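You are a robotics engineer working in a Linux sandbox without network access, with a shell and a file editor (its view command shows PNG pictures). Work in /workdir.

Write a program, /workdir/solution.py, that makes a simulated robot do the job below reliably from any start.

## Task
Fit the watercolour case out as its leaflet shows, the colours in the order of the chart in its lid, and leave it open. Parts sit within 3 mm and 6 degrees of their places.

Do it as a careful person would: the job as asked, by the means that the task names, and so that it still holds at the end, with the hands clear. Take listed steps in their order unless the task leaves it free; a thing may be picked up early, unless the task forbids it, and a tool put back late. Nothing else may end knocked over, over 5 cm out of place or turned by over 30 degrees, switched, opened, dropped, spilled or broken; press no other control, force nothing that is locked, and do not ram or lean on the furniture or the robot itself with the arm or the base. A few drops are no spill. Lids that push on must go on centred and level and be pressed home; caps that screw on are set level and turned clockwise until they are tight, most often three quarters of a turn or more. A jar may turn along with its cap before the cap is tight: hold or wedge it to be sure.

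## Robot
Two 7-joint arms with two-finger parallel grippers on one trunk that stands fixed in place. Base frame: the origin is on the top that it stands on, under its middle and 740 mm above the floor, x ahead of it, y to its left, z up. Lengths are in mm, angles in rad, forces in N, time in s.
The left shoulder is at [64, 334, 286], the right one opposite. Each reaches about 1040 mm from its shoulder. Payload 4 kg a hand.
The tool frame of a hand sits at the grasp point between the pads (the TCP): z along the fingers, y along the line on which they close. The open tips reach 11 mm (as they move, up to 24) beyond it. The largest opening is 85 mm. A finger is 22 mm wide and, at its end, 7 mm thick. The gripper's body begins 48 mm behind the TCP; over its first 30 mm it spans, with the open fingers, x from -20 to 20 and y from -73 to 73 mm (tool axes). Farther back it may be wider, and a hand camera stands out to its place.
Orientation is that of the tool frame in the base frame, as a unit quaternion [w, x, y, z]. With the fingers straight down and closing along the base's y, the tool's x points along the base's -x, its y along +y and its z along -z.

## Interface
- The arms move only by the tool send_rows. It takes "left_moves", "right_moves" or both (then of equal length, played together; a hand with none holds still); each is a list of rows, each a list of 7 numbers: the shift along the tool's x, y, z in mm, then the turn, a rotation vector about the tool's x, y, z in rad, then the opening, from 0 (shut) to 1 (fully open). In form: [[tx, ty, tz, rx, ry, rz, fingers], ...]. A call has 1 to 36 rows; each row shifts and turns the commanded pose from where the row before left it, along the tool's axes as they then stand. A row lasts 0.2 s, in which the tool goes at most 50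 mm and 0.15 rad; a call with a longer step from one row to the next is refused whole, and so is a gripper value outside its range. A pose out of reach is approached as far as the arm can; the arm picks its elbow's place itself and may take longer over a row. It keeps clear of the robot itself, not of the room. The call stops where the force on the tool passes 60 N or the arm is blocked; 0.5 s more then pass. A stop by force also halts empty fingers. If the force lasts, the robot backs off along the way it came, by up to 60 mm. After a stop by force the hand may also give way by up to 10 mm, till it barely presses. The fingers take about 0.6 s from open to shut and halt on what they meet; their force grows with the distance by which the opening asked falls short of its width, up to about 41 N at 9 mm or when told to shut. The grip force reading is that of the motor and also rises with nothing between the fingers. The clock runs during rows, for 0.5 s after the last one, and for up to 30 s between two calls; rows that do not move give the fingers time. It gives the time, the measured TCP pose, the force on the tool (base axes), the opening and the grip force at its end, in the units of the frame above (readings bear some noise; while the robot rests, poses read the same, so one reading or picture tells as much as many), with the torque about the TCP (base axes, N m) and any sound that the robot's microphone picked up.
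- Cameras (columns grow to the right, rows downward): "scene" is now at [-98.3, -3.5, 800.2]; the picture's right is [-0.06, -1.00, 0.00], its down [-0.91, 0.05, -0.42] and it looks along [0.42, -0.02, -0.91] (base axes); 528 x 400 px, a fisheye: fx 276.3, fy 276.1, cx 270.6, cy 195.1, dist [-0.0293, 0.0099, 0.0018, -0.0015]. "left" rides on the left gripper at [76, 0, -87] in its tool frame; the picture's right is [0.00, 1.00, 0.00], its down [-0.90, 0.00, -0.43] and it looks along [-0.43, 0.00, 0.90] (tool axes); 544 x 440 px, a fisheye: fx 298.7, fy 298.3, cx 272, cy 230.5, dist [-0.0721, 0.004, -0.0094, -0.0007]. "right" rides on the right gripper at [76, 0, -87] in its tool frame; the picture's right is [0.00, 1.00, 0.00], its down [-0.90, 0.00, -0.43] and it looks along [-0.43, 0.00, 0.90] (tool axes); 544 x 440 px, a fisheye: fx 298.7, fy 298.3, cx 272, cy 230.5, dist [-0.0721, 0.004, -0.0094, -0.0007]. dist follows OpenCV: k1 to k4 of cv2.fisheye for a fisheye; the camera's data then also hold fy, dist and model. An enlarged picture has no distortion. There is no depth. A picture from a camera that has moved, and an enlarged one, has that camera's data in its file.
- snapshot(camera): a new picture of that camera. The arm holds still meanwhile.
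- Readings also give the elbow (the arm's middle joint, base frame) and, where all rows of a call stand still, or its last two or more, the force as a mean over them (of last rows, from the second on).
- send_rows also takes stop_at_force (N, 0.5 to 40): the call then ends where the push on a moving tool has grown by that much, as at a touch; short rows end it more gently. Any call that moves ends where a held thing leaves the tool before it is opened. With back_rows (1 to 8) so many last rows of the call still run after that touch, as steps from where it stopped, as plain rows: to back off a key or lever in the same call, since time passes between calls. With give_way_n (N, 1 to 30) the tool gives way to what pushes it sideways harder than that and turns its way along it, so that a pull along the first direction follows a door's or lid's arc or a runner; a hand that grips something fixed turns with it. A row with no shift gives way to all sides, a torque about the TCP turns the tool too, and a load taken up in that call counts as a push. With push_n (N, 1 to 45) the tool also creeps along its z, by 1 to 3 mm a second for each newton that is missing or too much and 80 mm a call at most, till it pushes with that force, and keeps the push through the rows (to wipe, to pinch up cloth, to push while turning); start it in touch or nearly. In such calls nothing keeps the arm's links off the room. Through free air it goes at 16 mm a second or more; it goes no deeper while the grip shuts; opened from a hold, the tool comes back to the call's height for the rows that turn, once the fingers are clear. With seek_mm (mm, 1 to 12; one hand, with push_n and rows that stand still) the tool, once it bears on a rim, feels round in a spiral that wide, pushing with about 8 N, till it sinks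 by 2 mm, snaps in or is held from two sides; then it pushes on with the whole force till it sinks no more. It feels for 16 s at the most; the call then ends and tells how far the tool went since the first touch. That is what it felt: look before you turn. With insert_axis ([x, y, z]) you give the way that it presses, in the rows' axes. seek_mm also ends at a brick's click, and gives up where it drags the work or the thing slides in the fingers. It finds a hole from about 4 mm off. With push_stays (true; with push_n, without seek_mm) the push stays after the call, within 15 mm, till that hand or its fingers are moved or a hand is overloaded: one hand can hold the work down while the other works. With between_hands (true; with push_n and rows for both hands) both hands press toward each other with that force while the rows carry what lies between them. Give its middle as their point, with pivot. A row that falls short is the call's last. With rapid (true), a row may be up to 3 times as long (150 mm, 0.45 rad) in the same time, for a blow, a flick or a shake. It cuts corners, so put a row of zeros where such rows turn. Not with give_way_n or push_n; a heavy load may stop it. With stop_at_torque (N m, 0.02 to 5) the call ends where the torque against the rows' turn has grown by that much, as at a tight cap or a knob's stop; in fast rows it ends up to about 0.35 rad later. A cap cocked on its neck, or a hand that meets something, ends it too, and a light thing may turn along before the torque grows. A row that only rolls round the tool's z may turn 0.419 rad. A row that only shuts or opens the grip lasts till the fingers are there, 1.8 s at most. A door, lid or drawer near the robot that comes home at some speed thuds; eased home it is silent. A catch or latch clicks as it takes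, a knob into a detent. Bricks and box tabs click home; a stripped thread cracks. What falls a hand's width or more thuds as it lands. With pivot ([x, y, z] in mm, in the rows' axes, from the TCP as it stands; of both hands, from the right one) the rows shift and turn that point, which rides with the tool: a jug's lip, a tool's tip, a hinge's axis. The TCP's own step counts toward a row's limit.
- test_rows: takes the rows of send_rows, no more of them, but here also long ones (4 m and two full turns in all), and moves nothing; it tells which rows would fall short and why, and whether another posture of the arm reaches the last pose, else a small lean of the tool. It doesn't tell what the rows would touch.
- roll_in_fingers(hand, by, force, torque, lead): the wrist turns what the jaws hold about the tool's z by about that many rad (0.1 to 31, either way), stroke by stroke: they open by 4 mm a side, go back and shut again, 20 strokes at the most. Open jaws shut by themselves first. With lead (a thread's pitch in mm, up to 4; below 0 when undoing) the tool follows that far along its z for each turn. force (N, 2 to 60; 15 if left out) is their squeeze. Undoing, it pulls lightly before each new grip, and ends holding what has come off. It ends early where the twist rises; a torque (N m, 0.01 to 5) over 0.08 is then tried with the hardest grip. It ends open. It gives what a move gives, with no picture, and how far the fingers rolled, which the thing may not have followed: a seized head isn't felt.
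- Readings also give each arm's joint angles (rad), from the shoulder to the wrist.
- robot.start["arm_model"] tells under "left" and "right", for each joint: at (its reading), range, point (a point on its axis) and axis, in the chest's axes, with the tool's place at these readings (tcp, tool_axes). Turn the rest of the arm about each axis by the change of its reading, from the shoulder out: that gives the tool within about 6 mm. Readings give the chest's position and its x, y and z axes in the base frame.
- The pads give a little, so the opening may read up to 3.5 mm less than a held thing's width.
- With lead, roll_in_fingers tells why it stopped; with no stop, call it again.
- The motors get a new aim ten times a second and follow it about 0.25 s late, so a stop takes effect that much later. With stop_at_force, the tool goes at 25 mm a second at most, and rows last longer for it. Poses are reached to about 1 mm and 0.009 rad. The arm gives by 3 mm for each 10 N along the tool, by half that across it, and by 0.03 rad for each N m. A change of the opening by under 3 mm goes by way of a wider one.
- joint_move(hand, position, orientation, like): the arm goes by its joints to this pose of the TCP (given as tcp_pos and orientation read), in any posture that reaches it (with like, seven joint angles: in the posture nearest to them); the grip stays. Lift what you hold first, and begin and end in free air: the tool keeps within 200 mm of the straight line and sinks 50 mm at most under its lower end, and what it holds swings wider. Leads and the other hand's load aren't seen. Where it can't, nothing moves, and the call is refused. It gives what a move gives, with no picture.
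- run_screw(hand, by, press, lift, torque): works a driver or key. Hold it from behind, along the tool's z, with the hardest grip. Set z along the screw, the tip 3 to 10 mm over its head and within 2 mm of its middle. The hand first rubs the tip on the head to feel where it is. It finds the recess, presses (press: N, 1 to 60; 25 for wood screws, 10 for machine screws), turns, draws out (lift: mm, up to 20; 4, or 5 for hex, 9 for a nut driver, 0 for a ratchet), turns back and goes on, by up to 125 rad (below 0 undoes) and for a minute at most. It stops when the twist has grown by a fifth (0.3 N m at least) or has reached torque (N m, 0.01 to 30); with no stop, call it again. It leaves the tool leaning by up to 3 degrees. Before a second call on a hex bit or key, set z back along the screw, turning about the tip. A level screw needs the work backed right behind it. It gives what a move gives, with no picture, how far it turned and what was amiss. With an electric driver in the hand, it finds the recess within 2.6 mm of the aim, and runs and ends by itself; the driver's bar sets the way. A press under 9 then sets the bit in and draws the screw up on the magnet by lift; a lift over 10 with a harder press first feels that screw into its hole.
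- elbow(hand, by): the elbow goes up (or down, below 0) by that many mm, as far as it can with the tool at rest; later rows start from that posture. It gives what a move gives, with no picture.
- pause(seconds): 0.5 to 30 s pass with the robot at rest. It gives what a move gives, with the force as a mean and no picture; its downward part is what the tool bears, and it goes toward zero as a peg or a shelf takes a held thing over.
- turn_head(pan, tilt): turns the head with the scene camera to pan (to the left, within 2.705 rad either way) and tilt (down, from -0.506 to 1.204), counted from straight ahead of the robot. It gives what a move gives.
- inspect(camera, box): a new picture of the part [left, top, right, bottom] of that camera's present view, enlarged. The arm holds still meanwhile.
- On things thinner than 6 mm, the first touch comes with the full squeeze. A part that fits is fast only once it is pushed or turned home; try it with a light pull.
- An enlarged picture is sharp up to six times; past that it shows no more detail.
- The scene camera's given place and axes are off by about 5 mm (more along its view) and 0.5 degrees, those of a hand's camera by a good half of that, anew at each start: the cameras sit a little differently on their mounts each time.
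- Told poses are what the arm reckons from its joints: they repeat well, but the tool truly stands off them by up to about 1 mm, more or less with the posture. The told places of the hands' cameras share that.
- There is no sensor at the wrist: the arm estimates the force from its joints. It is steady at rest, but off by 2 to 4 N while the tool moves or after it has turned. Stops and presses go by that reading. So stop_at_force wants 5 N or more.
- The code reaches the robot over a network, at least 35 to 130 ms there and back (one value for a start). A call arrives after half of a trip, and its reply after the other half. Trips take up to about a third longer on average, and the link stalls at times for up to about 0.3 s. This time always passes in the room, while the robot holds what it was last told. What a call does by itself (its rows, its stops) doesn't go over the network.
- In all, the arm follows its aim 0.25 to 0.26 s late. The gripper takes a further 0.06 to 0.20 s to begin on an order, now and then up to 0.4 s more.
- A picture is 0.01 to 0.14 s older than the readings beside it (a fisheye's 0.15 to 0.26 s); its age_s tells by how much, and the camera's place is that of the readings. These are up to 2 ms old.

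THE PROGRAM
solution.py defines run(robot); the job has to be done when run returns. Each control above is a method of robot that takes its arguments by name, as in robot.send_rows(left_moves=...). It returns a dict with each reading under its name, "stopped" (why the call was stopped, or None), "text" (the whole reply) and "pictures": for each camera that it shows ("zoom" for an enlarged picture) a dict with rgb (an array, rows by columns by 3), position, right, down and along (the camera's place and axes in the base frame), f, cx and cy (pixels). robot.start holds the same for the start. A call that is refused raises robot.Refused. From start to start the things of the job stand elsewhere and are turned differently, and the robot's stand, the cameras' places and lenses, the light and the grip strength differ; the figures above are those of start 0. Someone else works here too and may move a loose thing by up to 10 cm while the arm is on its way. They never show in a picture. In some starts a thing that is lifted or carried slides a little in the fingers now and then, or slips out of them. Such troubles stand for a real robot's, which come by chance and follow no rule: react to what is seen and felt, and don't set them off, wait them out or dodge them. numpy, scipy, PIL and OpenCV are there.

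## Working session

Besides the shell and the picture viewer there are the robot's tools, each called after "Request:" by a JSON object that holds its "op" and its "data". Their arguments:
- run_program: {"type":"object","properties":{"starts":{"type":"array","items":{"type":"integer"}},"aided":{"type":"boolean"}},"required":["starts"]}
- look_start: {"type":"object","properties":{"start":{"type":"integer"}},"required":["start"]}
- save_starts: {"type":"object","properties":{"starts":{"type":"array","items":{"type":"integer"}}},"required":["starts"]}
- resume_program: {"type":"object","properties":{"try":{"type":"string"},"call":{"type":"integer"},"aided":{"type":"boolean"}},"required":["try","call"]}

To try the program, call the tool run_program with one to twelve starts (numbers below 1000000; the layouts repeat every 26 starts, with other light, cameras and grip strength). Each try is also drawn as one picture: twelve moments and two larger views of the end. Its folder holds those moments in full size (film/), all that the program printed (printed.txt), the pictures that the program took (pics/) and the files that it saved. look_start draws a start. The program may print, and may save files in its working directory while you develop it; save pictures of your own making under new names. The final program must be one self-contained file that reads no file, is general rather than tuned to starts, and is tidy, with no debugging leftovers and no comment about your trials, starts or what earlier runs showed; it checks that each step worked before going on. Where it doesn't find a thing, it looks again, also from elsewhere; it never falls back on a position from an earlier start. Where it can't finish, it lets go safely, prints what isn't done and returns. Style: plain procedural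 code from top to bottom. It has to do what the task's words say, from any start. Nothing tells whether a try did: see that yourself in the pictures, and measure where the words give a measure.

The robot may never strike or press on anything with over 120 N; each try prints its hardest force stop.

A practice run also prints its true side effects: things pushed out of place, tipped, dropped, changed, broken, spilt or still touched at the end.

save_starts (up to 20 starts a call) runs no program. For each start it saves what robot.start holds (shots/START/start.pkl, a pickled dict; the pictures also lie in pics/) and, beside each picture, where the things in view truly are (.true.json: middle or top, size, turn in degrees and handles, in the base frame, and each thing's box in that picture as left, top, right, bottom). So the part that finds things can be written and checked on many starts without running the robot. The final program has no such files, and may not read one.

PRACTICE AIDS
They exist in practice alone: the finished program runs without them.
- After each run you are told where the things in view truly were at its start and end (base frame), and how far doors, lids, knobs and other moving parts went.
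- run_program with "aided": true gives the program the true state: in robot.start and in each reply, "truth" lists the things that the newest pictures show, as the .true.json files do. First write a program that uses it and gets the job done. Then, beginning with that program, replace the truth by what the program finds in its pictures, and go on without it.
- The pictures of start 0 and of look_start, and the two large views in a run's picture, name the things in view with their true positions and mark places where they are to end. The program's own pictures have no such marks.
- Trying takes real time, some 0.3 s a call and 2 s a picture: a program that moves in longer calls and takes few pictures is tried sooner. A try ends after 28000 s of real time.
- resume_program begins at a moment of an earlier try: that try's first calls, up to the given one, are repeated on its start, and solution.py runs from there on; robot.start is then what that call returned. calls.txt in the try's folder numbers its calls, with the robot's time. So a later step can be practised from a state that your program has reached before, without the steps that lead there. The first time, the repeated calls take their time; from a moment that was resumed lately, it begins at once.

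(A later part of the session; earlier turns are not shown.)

```bash
cd /workdir/dev; cat build.sh; wc -l p*.py; cat p1_geo.py
```

```text
#!/bin/sh
# build.sh [dev|drop]: writes /workdir/solution.py from the parts (dev: with the logging tail)
cd /workdir/dev && cat p[0-9]_*.py > ../solution.py
[ -n "$1" ] && cat tail_log.py >> ../solution.py
[ "$1" = drop ] && cat tail_drop.py >> ../solution.py
python3 -m py_compile ../solution.py && wc -l ../solution.py; rm -rf ../__pycache__
  376 p1_geo.py
  132 p2_find.py
  145 p3_arm.py
  401 p4_job.py
 1054 total
"""Fit out the watercolour case as its leaflet shows, with the right hand and its camera.

The order is the leaflet's: the two pan rails, the row of colours by the hinge, the front row,
the dipper and the mixing well, the brush. The order of the colours is read from the lid's chart.
Poses are 4 x 4 matrices in the base frame; lengths are in mm and angles in rad.
"""
from itertools import product
from types import SimpleNamespace

import cv2
import numpy as np
from scipy.ndimage import gaussian_filter, gaussian_filter1d, maximum_filter, maximum_filter1d
from scipy.optimize import linear_sum_assignment
from scipy.spatial.transform import Rotation

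# ---------------------------------------------------------------- sizes of the set and the hand
# A thing's frame has z up and its origin in the middle of its top face (the brush: of its axis,
# with x toward the tip). The fingers close along its y.
# The case's x runs from the hinge to its front, its y from the rails to the round pockets.
BOARD_TOP = 9.0
POCKET_DEPTH = 7.0
RAIL_POCKETS = {"rail by the hinge": (-38.5, -29.0), "front rail": (38.5, -29.0)}
PAN_POCKETS = [-54.0, -18.0, 18.0, 54.0]
CUP_POCKETS = {"dipper": (-36.7, 80.0), "well": (35.1, 80.0)}
BRUSH_PLACE = (0.0, -29.0, 10.0)
BRUSH_RESTS = (-65.0, 7.0)
PART_KINDS = ("rail", "block", "dipper", "well", "brush")
HALF = {"case": (74.0, 114.0), "rail": (25.0, 75.0), "block": (13.0, 20.0), "dipper": (20.0, 20.0),
        "well": (26.0, 26.0), "brush": (72.0, 6.0)}
HEIGHT = {"case": 13.0, "rail": 11.0, "block": 15.0, "dipper": 26.0, "well": 18.0, "brush": 6.0}
# The turn after which a thing looks the same again; zero for the round ones.
SYMMETRY = {"case": 2 * np.pi, "rail": np.pi, "block": np.pi, "dipper": 0.0, "well": 0.0, "brush": 2 * np.pi}
# The edges that show on the round parts, each with its radius and its depth below the top.
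CUP_RINGS = {"dipper": [("top", 19.9, 0.9), ("top", 17.9, 0.1), ("floor", 17.6, 18.7), ("floor", 13.1, 22.8),
                        ("foot", 20.0, 25.4)],
             "well": [("top", 25.9, 0.6), ("top", 23.95, 0.0), ("floor", 23.9, 11.0), ("foot", 26.0, 17.3)]}
# The brush's outline: distance from its middle toward the tip, and radius there.
BRUSH_SHAPE = [(-71.6, 4.4), (-50.0, 5.9), (45.0, 5.9), (56.0, 4.1), (60.5, 4.7), (72.0, 0.4)]
# The same for its butt and the ends of its ferrule, with the way to their whiter side.
BRUSH_RINGS = [(-71.8, 4.0, 0), (44.7, 5.9, 1), (56.0, 4.1, -1)]
# The chart's frame has x up the lid from the hinge and z out of the paper. Its top row is first.
SWATCHES = np.array([(x, y, 0) for x in (99.0, 50.3) for y in (69.5, 23.8, -22.0, -67.7)])
HINGE_X = -74.0
LID_ANGLE = np.radians(105)
CHART_BEHIND_HINGE = 12.0
FULL_OPENING = 85.0
SHOULDER = np.array([60.0, -330.0, 286.0])
WRIST_LENGTH = 310.0
WRIST_FROM_SHOULDER = 247.0
PLAN_HEIGHT = 23.0

# For each kind: the width that is gripped, how far the fingertips go below its origin, and the
# opening before and after. A rail is held by the two outer walls between its pockets.
GRIPS = {"rail": (80.8, 6.7, 85.0, 85.0), "block": (40.0, 7.2, 50.0, 46.0), "dipper": (40.0, 12.0, 48.0, 45.0),
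         "well": (52.0, 9.0, 60.0, 57.0), "brush": (12.0, 4.5, 22.0, 18.0)}

X, Y, Z = np.eye(3)


# ---------------------------------------------------------------- poses
def pose(position=(0, 0, 0), turn=(0, 0, 0)):
    T = np.eye(4)
    T[:3, :3] = Rotation.from_rotvec(turn).as_matrix()
    T[:3, 3] = position
    return T


def flat_pose(x, y, z, yaw=0.0):
    return pose((x, y, z), (0, 0, yaw))


def shifted(T, by):
    return pose(by) @ T


def turned(T, about, turn):
    return pose(about, turn) @ pose(-about) @ T


def between(A, B):
    """B as seen from A."""
    return np.linalg.inv(A) @ B


def six(T):
    return np.r_[T[:3, 3], Rotation.from_matrix(T[:3, :3]).as_rotvec()]


def apply(T, points):
    return np.asarray(points, float) @ T[:3, :3].T + T[:3, 3]


def yaw_of(T):
    return np.arctan2(T[1, 0] - T[0, 1] * np.sign(T[2, 2]), T[0, 0] + T[1, 1] * np.sign(T[2, 2]))


def tilt_of(T):
    return np.arccos(min(1.0, abs(T[2, 2])))


def levelled(T):
    return flat_pose(*T[:3, 3], yaw_of(T))


def wrapped(angle, period=2 * np.pi):
    return (angle + period / 2) % period - period / 2


FINGERS_DOWN = pose(turn=(np.pi, 0, 0))
NOMINAL_MOUNT = pose((76.5, 0, -86), (0, -0.445, 0)) @ pose(turn=(0, 0, np.pi / 2))


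def tip_reach(width):
    """How far the fingertips reach beyond the TCP at this opening."""
    return np.sqrt(57.15 ** 2 - (width / 2 - 5.4) ** 2) - 32.5


# ---------------------------------------------------------------- cameras
# A view is a picture's dict with two more entries: "pose" (right, down, along) and "hidden",
# the boxes (pose, half sizes) that may stand between the camera and what it looks at.
def project(view, points):
    x, y, z = apply(np.linalg.inv(view["pose"]), np.atleast_2d(points)).T
    if view.get("dist") is None:
        scale = 1 / np.maximum(z, 1.0)
    else:
        radius = np.hypot(x, y) + 1e-9
        angle = np.arctan2(radius, z)
        scale = angle * (1 + sum(k * angle ** (2 * i + 2) for i, k in enumerate(view["dist"]))) / radius
    return np.stack([view["cx"] + view["f"] * x * scale,
                     view["cy"] + view.get("fy", view["f"]) * y * scale], 1)


def in_sight(view, points, margin=6):
    uv = project(view, points)
    rows, columns = view["rgb"].shape[:2]
    seen = (uv > margin).all(1) & (uv < [columns - margin, rows - margin]).all(1)
    for box, half in view["hidden"]:
        to_box = np.linalg.inv(box)
        eye = apply(to_box, view["pose"][:3, 3])
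        ray = apply(to_box, np.atleast_2d(points)) - eye + 1e-9
        ends = np.stack([(-half - eye) / ray, (half - eye) / ray])
        enter, leave = ends.min(0).max(1), ends.max(0).min(1)
        seen &= ~((enter < leave) & (enter < 1) & (leave > 0))
    return seen


def sample(image, uv):
    uv = uv.astype(np.float32)
    return cv2.remap(image, uv[..., 0], uv[..., 1], cv2.INTER_LINEAR, borderMode=cv2.BORDER_REPLICATE)


def colours_at(view, points):
    return sample(view["rgb"].astype(np.float32), project(view, points)[None])[0]


def hand_boxes(tool, width):
    tip = tip_reach(width)
    boxes = [((0, 0, -75), (21, 75, 29))]
    for side in (-1, 1):
        boxes.append(((0, side * (width / 2 + 3.3), tip - 18), (11.5, 4.2, 18.5)))
        boxes.append(((0, side * (width / 2 + 10), tip - 22), (8, 4.5, 17)))
        boxes.append(((0, side * (width / 2 + 16), tip - 52), (20, 17, 14)))
    return [(tool @ pose(middle), np.array(half, float)) for middle, half in boxes]


def part_box(kind, T, grow=1.0):
    top = HEIGHT[kind] if kind == "brush" else 0.0
    return (T @ pose((0, 0, (top - HEIGHT[kind]) / 2)),
            np.array([*HALF[kind], (top + HEIGHT[kind]) / 2]) + grow)


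def behind(view, boxes):
    return {**view, "hidden": view["hidden"] + list(boxes)}


# ---------------------------------------------------------------- edge models
# A model is an array of marks, short pieces of edge. A mark holds four vectors: its middle, half
# its length, the way to its whiter side (zero if unknown) and the normal of the face that must be
# turned to the camera for it to show.
def line(a, b, facing, whiter=(0, 0, 0), step=6.0):
    a, b = np.array(a, float), np.array(b, float)
    count = max(1, round(np.linalg.norm(b - a) / step))
    return [[a + (b - a) * (i + 0.5) / count, (b - a) / count / 2, whiter, facing] for i in range(count)]


def facing_of(edge, outward):
    return {"top": Z, "foot": outward, "floor": -outward}[edge]


def rectangle(middle, half_x, half_y, edge, whiter_outside=0, step=6.0):
    marks = []
    for out, far, along, length in ((X, half_x, Y, half_y), (Y, half_y, X, half_x)):
        for outward in (out, -out):
            centre, arm = np.array(middle) + outward * far, along * (length - 2.0)
            marks += line(centre - arm, centre + arm, facing_of(edge, outward), outward * whiter_outside, step)
    return marks


def circle(middle, radius, edge):
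    marks = []
    for angle in np.linspace(0, 2 * np.pi, 32, endpoint=False):
        outward = np.array([np.cos(angle), np.sin(angle), 0])
        marks.append([middle + outward * radius, np.cross(Z, outward) * 1.7, 0 * Z, facing_of(edge, outward)])
    return marks


def case_marks(filled):
    """The case's edges, with the floors of its pockets but for those that are named in filled."""
    marks = [m for m in rectangle((0, 0, 0), 74, 114, "top", step=8) if m[0][0] > -73]
    marks += [m for m in rectangle((0, 0, -11.7), 74, 114, "foot", step=16) if m[0][0] > -73]
    for name, (x, y) in RAIL_POCKETS.items():
        marks += rectangle((x, y, 0), 25.65, 75.6, "top")
        if name not in filled:
            marks += rectangle((x, y, -6.7), 25.65, 75.6, "floor", step=9)
    for name, (x, y) in CUP_POCKETS.items():
        marks += circle((x, y, 0), HALF[name][0] + 0.6, "top")
        if name not in filled:
            marks += circle((x, y, -6.4), HALF[name][0] + 0.6, "floor")
    return np.array(marks, float)


def rail_marks(with_foot):
    marks = rectangle((0, 0, 0), 24.94, 74.7, "top")
    if with_foot:
        marks += rectangle((0, 0, -9.75), 24.94, 74.7, "foot", 1)
    for y in PAN_POCKETS:
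        marks += rectangle((0, y, 0), 20.35, 13.45, "top", step=8)
        marks += rectangle((0, y, -7), 20.35, 13.45, "floor", step=12)
    return np.array(marks, float)


def block_marks(with_foot):
    marks = rectangle((0, 0, 0), 13, 20, "top", -1, 4) + rectangle((0, 0, -0.3), 11.75, 18.7, "top", 1, 4)
    if with_foot:
        marks += rectangle((0, 0, -13.4), 13, 20, "foot", step=6)
    return np.array(marks, float)


def cup_marks(kind, with_foot):
    return np.array([mark for edge, radius, depth in CUP_RINGS[kind] if with_foot or edge != "foot"
                     for mark in circle((0, 0, -depth), radius, edge)], float)


def brush_marks(T, view):
    """The outline of the round brush as this view sees it."""
    eye = apply(np.linalg.inv(T), view["pose"][:3, 3]) * (Y + Z)
    far = np.linalg.norm(eye)
    up, across = eye / far, np.cross(X, eye / far)
    marks = []
    for side in (-1, 1):
        outline = [X * s + r * (up * r / far + side * across) for s, r in BRUSH_SHAPE]
        for a, b in zip(outline, outline[1:]):
            marks += line(a, b, up, step=5)
    for s, r, whiter in BRUSH_RINGS:
        arc = [X * s + r * (up * np.cos(a) + across * np.sin(a)) for a in np.linspace(-1.1, 1.1, 6)]
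        for a, b in zip(arc, arc[1:]):
            marks += line(a, b, up, whiter * X)
    return np.array(marks, float)


def marks_at(T, marks):
    return marks @ T[:3, :3].T + np.outer([1, 0, 0, 0], T[:3, 3])


def chart_marks():
    return np.array([m for middle in SWATCHES for m in rectangle(middle, 16.5, 20.4, "top", 1, 8)], float)


def finger_marks(width):
    """The finger pads in the tool's frame: the light strip on their side, and their outline."""
    tip = tip_reach(width)
    top = tip - 37.5
    marks = []
    for side in (-1, 1):
        face, inner, outer = (side * (width / 2 + y) for y in (0.0, 1.6, 6.6))
        marks += line((11, inner, top + 2), (11, inner, tip - 6), X, side * Y, 4)
        marks += line((11, outer, top + 2), (11, outer, tip - 6), X, step=4)
        marks += line((11, inner + side * 0.5, top), (11, outer - side * 0.5, top), X, step=1.3)
        marks += line((10.2, inner, tip - 2.3), (10.2, outer - side * 0.7, tip - 2.3), X, Z, 1.1)
        marks += line((-11, face, top + 2), (-11, face, tip - 7), X, -side * Y, 4)
        marks += line((-5, face, tip), (5, face, tip), X, -side * Y, 3)
    return np.array(marks, float)


# ---------------------------------------------------------------- fitting a model to pictures
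def edge_profiles(view, marks, T, reach):
    """For each mark in sight: the strength of the picture's edges along the line across it."""
    middle = apply(T, marks[:, 0])
    half, whiter, facing = (marks[:, i] @ T[:3, :3].T for i in (1, 2, 3))
    to_eye = view["pose"][:3, 3] - middle
    far = np.linalg.norm(to_eye, axis=1)
    keep = ((to_eye * facing).sum(1) > 0.12 * far) & in_sight(view, middle - half) & in_sight(view, middle + half)
    if keep.sum() < 4:
        return None
    middle, half, whiter = middle[keep], half[keep], whiter[keep]
    uv = project(view, middle)
    along = project(view, middle + half) - uv
    across = along[:, ::-1] * [-1, 1] / np.linalg.norm(along, axis=1)[:, None]
    sign = np.sign(((project(view, middle + 0.1 * whiter) - uv) * across).sum(1))[:, None]
    px_per_mm = view["f"] / np.median((middle - view["pose"][:3, 3]) @ view["pose"][:3, 2])
    count = int(2 * reach * px_per_mm) + 8
    offsets = np.arange(-count, count + 1) / 2
    grid = (uv[:, None, None] + along[:, None, None] * np.linspace(-1, 1, 9)[None, :, None, None]
            + across[:, None, None] * offsets[None, None, :, None])
    strips = np.sqrt(sample(view["rgb"].astype(np.float32), grid.reshape(-1, len(offsets), 2)) + 8)
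    strips = strips.reshape(len(uv), 9, -1, 3).mean(1)
    either = np.linalg.norm(gaussian_filter1d(strips, 1.8, axis=1, order=1), axis=2) / np.sqrt(3)
    signed = np.maximum(gaussian_filter1d(strips.min(2), 1.8, axis=1, order=1) * sign, 0)
    moved = [project(view, apply(T @ pose(d[:3], d[3:]), marks[keep, 0]))
             for d in np.diag([0.01] * 3 + [1e-4] * 3)]
    slopes = np.stack([((m - uv) * across).sum(1) for m in moved], 1) / ([0.01] * 3 + [1e-4] * 3)
    return SimpleNamespace(strength=2 * np.where(sign != 0, signed, either), offsets=offsets / px_per_mm,
                           slopes=slopes / px_per_mm, pixel=1 / px_per_mm)


def search(views, models, T, span):
    """The pose within span (six half ranges in T's own axes) at which most marks lie on edges,
    and the span that is left to search round it."""
    x, y, z = np.abs(models[0][:, 0]).max(0)
    scale = np.array([1, 1, 1, 0.7 * max(y, z), 0.7 * max(x, z), max(x, y)])
    extent = np.array(span) * scale
    step = 0.5
    while np.prod(2 * np.ceil(extent / step) + 1) > 60000:
        step *= 1.15
    axes = [np.arange(-np.ceil(e / step), np.ceil(e / step) + 1) * step for e in extent]
    trials = np.stack(np.meshgrid(*axes, indexing="ij"), -1).reshape(-1, 6) / scale
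    scores = np.zeros(len(trials), np.float32)
    for view, marks in zip(views, models):
        edges = edge_profiles(view, marks, T, np.linalg.norm(extent) + 2 * step)
        if edges is None:
            continue
        spacing = edges.pixel / 2
        worth = edges.strength ** 2 / (edges.strength ** 2 + 0.15 ** 2)
        worth = maximum_filter1d(worth, 2 * int(0.5 * step / spacing) + 1, axis=1).astype(np.float32)
        for row, slope in zip(worth, edges.slopes):
            index = np.rint((trials @ slope - edges.offsets[0]) / spacing).astype(int)
            scores += row[np.clip(index, 0, len(row) - 1)]
    best = trials[np.argmax(scores * (1 - 0.02 * ((trials * scale / (extent + step)) ** 2).sum(1)))]
    return T @ pose(best[:3], best[3:]), np.minimum(1.3 * step / scale, span)


def refine(views, models, T, expected, sigma):
    """Draws the marks onto the nearest edges. Gives the pose and the share of marks on an edge."""
    share = 0.0
    for width in (1.0, 0.6, 0.4, 0.4):
        slopes, gaps, weights, pixel = [], [], [], 0.0
        for view, marks in zip(views, models):
            edges = edge_profiles(view, marks, T, 2.5)
            if edges is None:
                continue
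            s, pixel = edges.strength, max(pixel, edges.pixel)
            peaks = (s[:, 1:-1] > s[:, :-2]) & (s[:, 1:-1] >= s[:, 2:])
            near = np.exp(-0.5 * (edges.offsets[1:-1] / max(width, pixel)) ** 2)
            at, rows = 1 + np.argmax(peaks * s[:, 1:-1] * near, axis=1), np.arange(len(s))
            a, b, c = s[rows, at - 1], s[rows, at], s[rows, at + 1]
            gaps.append(edges.offsets[at] + edges.pixel / 4 * np.clip((a - c) / (a - 2 * b + c - 1e-9), -1, 1))
            weights.append(b ** 2 / (b ** 2 + 0.12 ** 2))
            slopes.append(edges.slopes)
        if not gaps:
            return T, 0.0
        J, gap, weight = np.concatenate(slopes), np.concatenate(gaps), np.concatenate(weights)
        prior, pull, change = np.diag(0.3 ** 2 / np.square(sigma)), six(between(T, expected)), np.zeros(6)
        for _ in range(6):
            w = weight / (1 + ((gap - J @ change) / (0.5 * max(width, pixel))) ** 2)
            change = np.linalg.solve(J.T @ (J * w[:, None]) + prior, J.T @ (w * gap) + prior @ pull)
        T = T @ pose(change[:3], change[3:])
        share = np.sum(weight * (np.abs(gap - J @ change) < max(0.35, 0.8 * pixel))) / max(len(gap), 16)
    return T, share


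def fit(views, models, expected, span, sigma):
    """The pose near the expected one at which the models (one for each view) match the views."""
    T, span = search(views, models, expected, span)
    if span.max() > 0.8:
        T, _ = search(views, models, T, span)
    return max((refine(views, models, start, expected, sigma) for start in (expected, T)), key=lambda r: r[1])
```

```bash
cd /workdir/dev; cat p2_find.py
```

```text
# ---------------------------------------------------------------- finding things from above
def marks_of(kind, T, view, with_foot=True):
    """The edges of a thing at this pose. Its foot doesn't show once it is in a pocket."""
    if kind == "case":
        return case_marks([])
    if kind == "rail":
        return rail_marks(with_foot)
    if kind == "block":
        return block_marks(with_foot)
    return brush_marks(T, view) if kind == "brush" else cup_marks(kind, with_foot)


def looks_like(kind, colours, spread, usual):
    """Whether these colours, in a picture of this usual brightness, can be the middle of the kind."""
    red, green, blue = np.moveaxis(colours, -1, 0) + 3
    brightness = colours.mean(-1) / usual
    saturation = np.ptp(colours, axis=-1) / (colours.max(-1) + 3)
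    return {"case": brightness > 0,
            "rail": (saturation < 0.3) & (brightness < 1.25),
            "block": ((saturation > 0.24) | (red > 1.1 * blue)) & (spread < 0.045),
            "dipper": (blue < 0.45 * red) & (blue < 0.62 * green) & (green > 0.45 * red) & (green < red),
            "well": (saturation < 0.25) & (brightness > 0.95),
            "brush": (green < 0.78 * red) & (blue > 0.88 * green) & (blue < red)}[kind]


def plan_of(view, balance=1.0):
    """The view as a plan in cells of 2 mm: colours, and how plain an edge faces each of twelve ways."""
    eye, axis = view["pose"][:3, 3], view["pose"][:3, 2]
    steps = np.arange(-260.0, 260.0)
    grid = eye + axis * (PLAN_HEIGHT - eye[2]) / axis[2] + steps[:, None, None] * X + steps[None, :, None] * Y
    colours = sample(view["rgb"].astype(np.float32), project(view, grid.reshape(-1, 3)).reshape(520, 520, 2))
    colours *= np.float32(balance)
    seen = in_sight(view, grid[::2, ::2].reshape(-1, 3)).reshape(260, 260)
    gx, gy = (gaussian_filter(np.sqrt(colours + 8), (1.1, 1.1, 0), order) for order in ((1, 0, 0), (0, 1, 0)))
    xx, xy, yy = (gx * gx).mean(2), (gx * gy).mean(2), (gy * gy).mean(2)
    across = [np.sqrt(np.abs(xx * np.cos(a) ** 2 + xy * np.sin(2 * a) + yy * np.sin(a) ** 2))
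              for a in np.arange(12) * np.pi / 12]
    plain = [np.maximum(across[i] - across[i - 6], 0) for i in range(12)]
    edges = np.array([maximum_filter(p / (p + 0.2), 3)[::2, ::2] * seen for p in plain], np.float32)
    colours = gaussian_filter(colours, (1.5, 1.5, 0))[::2, ::2]
    mean = cv2.blur(colours, (7, 7))
    spread = np.sqrt(np.abs(cv2.blur(colours ** 2, (7, 7)) - mean ** 2).sum(2)) / (np.linalg.norm(mean, axis=2) + 30)
    return SimpleNamespace(edges=edges, colours=cv2.blur(colours, (3, 3)), spread=spread, seen=seen, eye=eye,
                           usual=np.median(colours[seen].mean(1)), corner=grid[0, 0, :2])


def outline_matches(plan, kind):
    """The places at which the kind's outline lies on the plan's edges, around a colour that suits it."""
    marks = marks_of(kind, np.eye(4), {"pose": pose((0, 0, 1000))})
    marks = marks[marks[:, 3, 2] > 0.5]
    marks = marks[::max(1, len(marks) // 70)]
    height = PLAN_HEIGHT if kind == "brush" else BOARD_TOP + HEIGHT[kind]
    scale = (plan.eye[2] - PLAN_HEIGHT) / (plan.eye[2] - height)
    lever = np.linalg.norm(marks[:, 0], axis=1).max()
    pad, size = int(lever * scale / 2) + 2, len(plan.seen)
    edges = np.pad(plan.edges, ((0, 0), (pad, pad), (pad, pad)))
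    best, best_yaw = np.zeros((2, size, size), np.float32)
    for yaw in np.arange(0, max(SYMMETRY[kind], 1e-3), 2.5 / lever):
        offsets = np.rint(apply(flat_pose(0, 0, 0, yaw), marks[:, 0])[:, :2] * scale / 2).astype(int) + pad
        facing = np.rint((np.arctan2(marks[:, 1, 1], marks[:, 1, 0]) + yaw) * 12 / np.pi + 6).astype(int) % 12
        score = sum(edges[k, i:i + size, j:j + size] for (i, j), k in zip(offsets, facing)) / len(marks)
        best_yaw[score > best] = yaw
        best = np.maximum(best, score)
    best *= plan.seen & looks_like(kind, plan.colours, plan.spread, plan.usual)
    return [SimpleNamespace(kind=kind, score=best[i, j], colour=plan.colours[i, j], eye=plan.eye, pose=flat_pose(
        *(plan.eye[:2] + (plan.corner + [2 * i, 2 * j] - plan.eye[:2]) / scale), height, best_yaw[i, j]))
        for i, j in np.argwhere((best == maximum_filter(best, 11)) & (best > 0.45))]


def gap_to(kind, T, points):
    """How far these points are from the thing, seen from above; below zero inside it."""
    local = np.abs(apply(np.linalg.inv(levelled(T)), np.atleast_2d(points))[:, :2])
    if not SYMMETRY[kind]:
        return np.linalg.norm(local, axis=1) - HALF[kind][0]
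    beyond = local - HALF[kind]
    return np.linalg.norm(np.maximum(beyond, 0), axis=1) + np.minimum(beyond.max(1), 0)


def case_in(views):
    """The case's pose in these views from above, or None."""
    matches = [(m.score, i, m.pose) for i, view in enumerate(views) for m in outline_matches(plan_of(view), "case")]
    if not matches:
        return None
    _, index, rough = max(matches, key=lambda m: m[0])
    marks = case_marks([*RAIL_POCKETS, *CUP_POCKETS])
    case, share = fit([views[index]], [marks], rough, (4, 4, 2, 0, 0, 0.04), (3, 3, 1, 0.002, 0.002, 0.1))
    return levelled(case) if share > 0.55 else None


def things_in(views, balance):
    """The parts that these views from above show, the surest first."""
    plans = [plan_of(view, balance) for view in views]
    matches = [m for plan in plans for kind in PART_KINDS for m in outline_matches(plan, kind) if m.score > 0.56]
    things = []
    for match in sorted(matches, key=lambda m: -m.score):
        rivals = [t for t in things if t.kind == match.kind or {t.kind, match.kind} <= {"block", "dipper", "well"}]
        body = apply(match.pose, np.linspace(-0.6, 0.6, 9)[:, None] * [*HALF[match.kind], 0])
        if all(gap_to(t.kind, t.pose, body).min() > 0 for t in rivals):
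            things.append(match)
    return things


# ---------------------------------------------------------------- the chart
def chart_pose(case):
    return case @ pose((HINGE_X, 0, 0), (0, -LID_ANGLE, 0)) @ pose((0, 0, CHART_BEHIND_HINGE), (np.pi, 0, 0))


def lid_box(case):
    return chart_pose(case) @ pose((74, 0, 3)), np.array([76.0, 115.0, 10.0])


def read_chart(view, case):
    """The colours of the eight swatches and of the paper; None unless the chart shows plainly."""
    chart, share = fit([view], [chart_marks()], chart_pose(case), (6, 6, 0, 0, 0.12, 0), (3, 3, 3, 0.01, 0.1, 0.01))
    if share < 0.6 or not in_sight(view, apply(chart, SWATCHES)).all():
        return None
    patch = np.array([(x, y, 0) for x in np.linspace(-10, 10, 5) for y in np.linspace(-14, 14, 5)])
    swatches = [np.median(colours_at(view, apply(chart, middle + patch)), axis=0) for middle in SWATCHES]
    paper = np.median(colours_at(view, apply(chart, [(x, y, 0) for x in (23, 76) for y in (-84, -78, 53)])), axis=0)
    return np.array(swatches), paper


def colour_gaps(these, those):
    """How unlike each of these colours is each of those. Shade and sheen count for little."""
    def tone(colours):
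        red, green, blue = np.atleast_2d(colours).T
        chroma = (red - (green + blue) / 2) + 1j * (green - blue) * np.sqrt(3) / 2
        return np.angle(chroma), np.log(np.abs(chroma) + 1)
    (hue_a, depth_a), (hue_b, depth_b) = tone(these), tone(those)
    return np.hypot(wrapped(hue_a[:, None] - hue_b) / 0.2, (depth_a[:, None] - depth_b) / 0.4)
```

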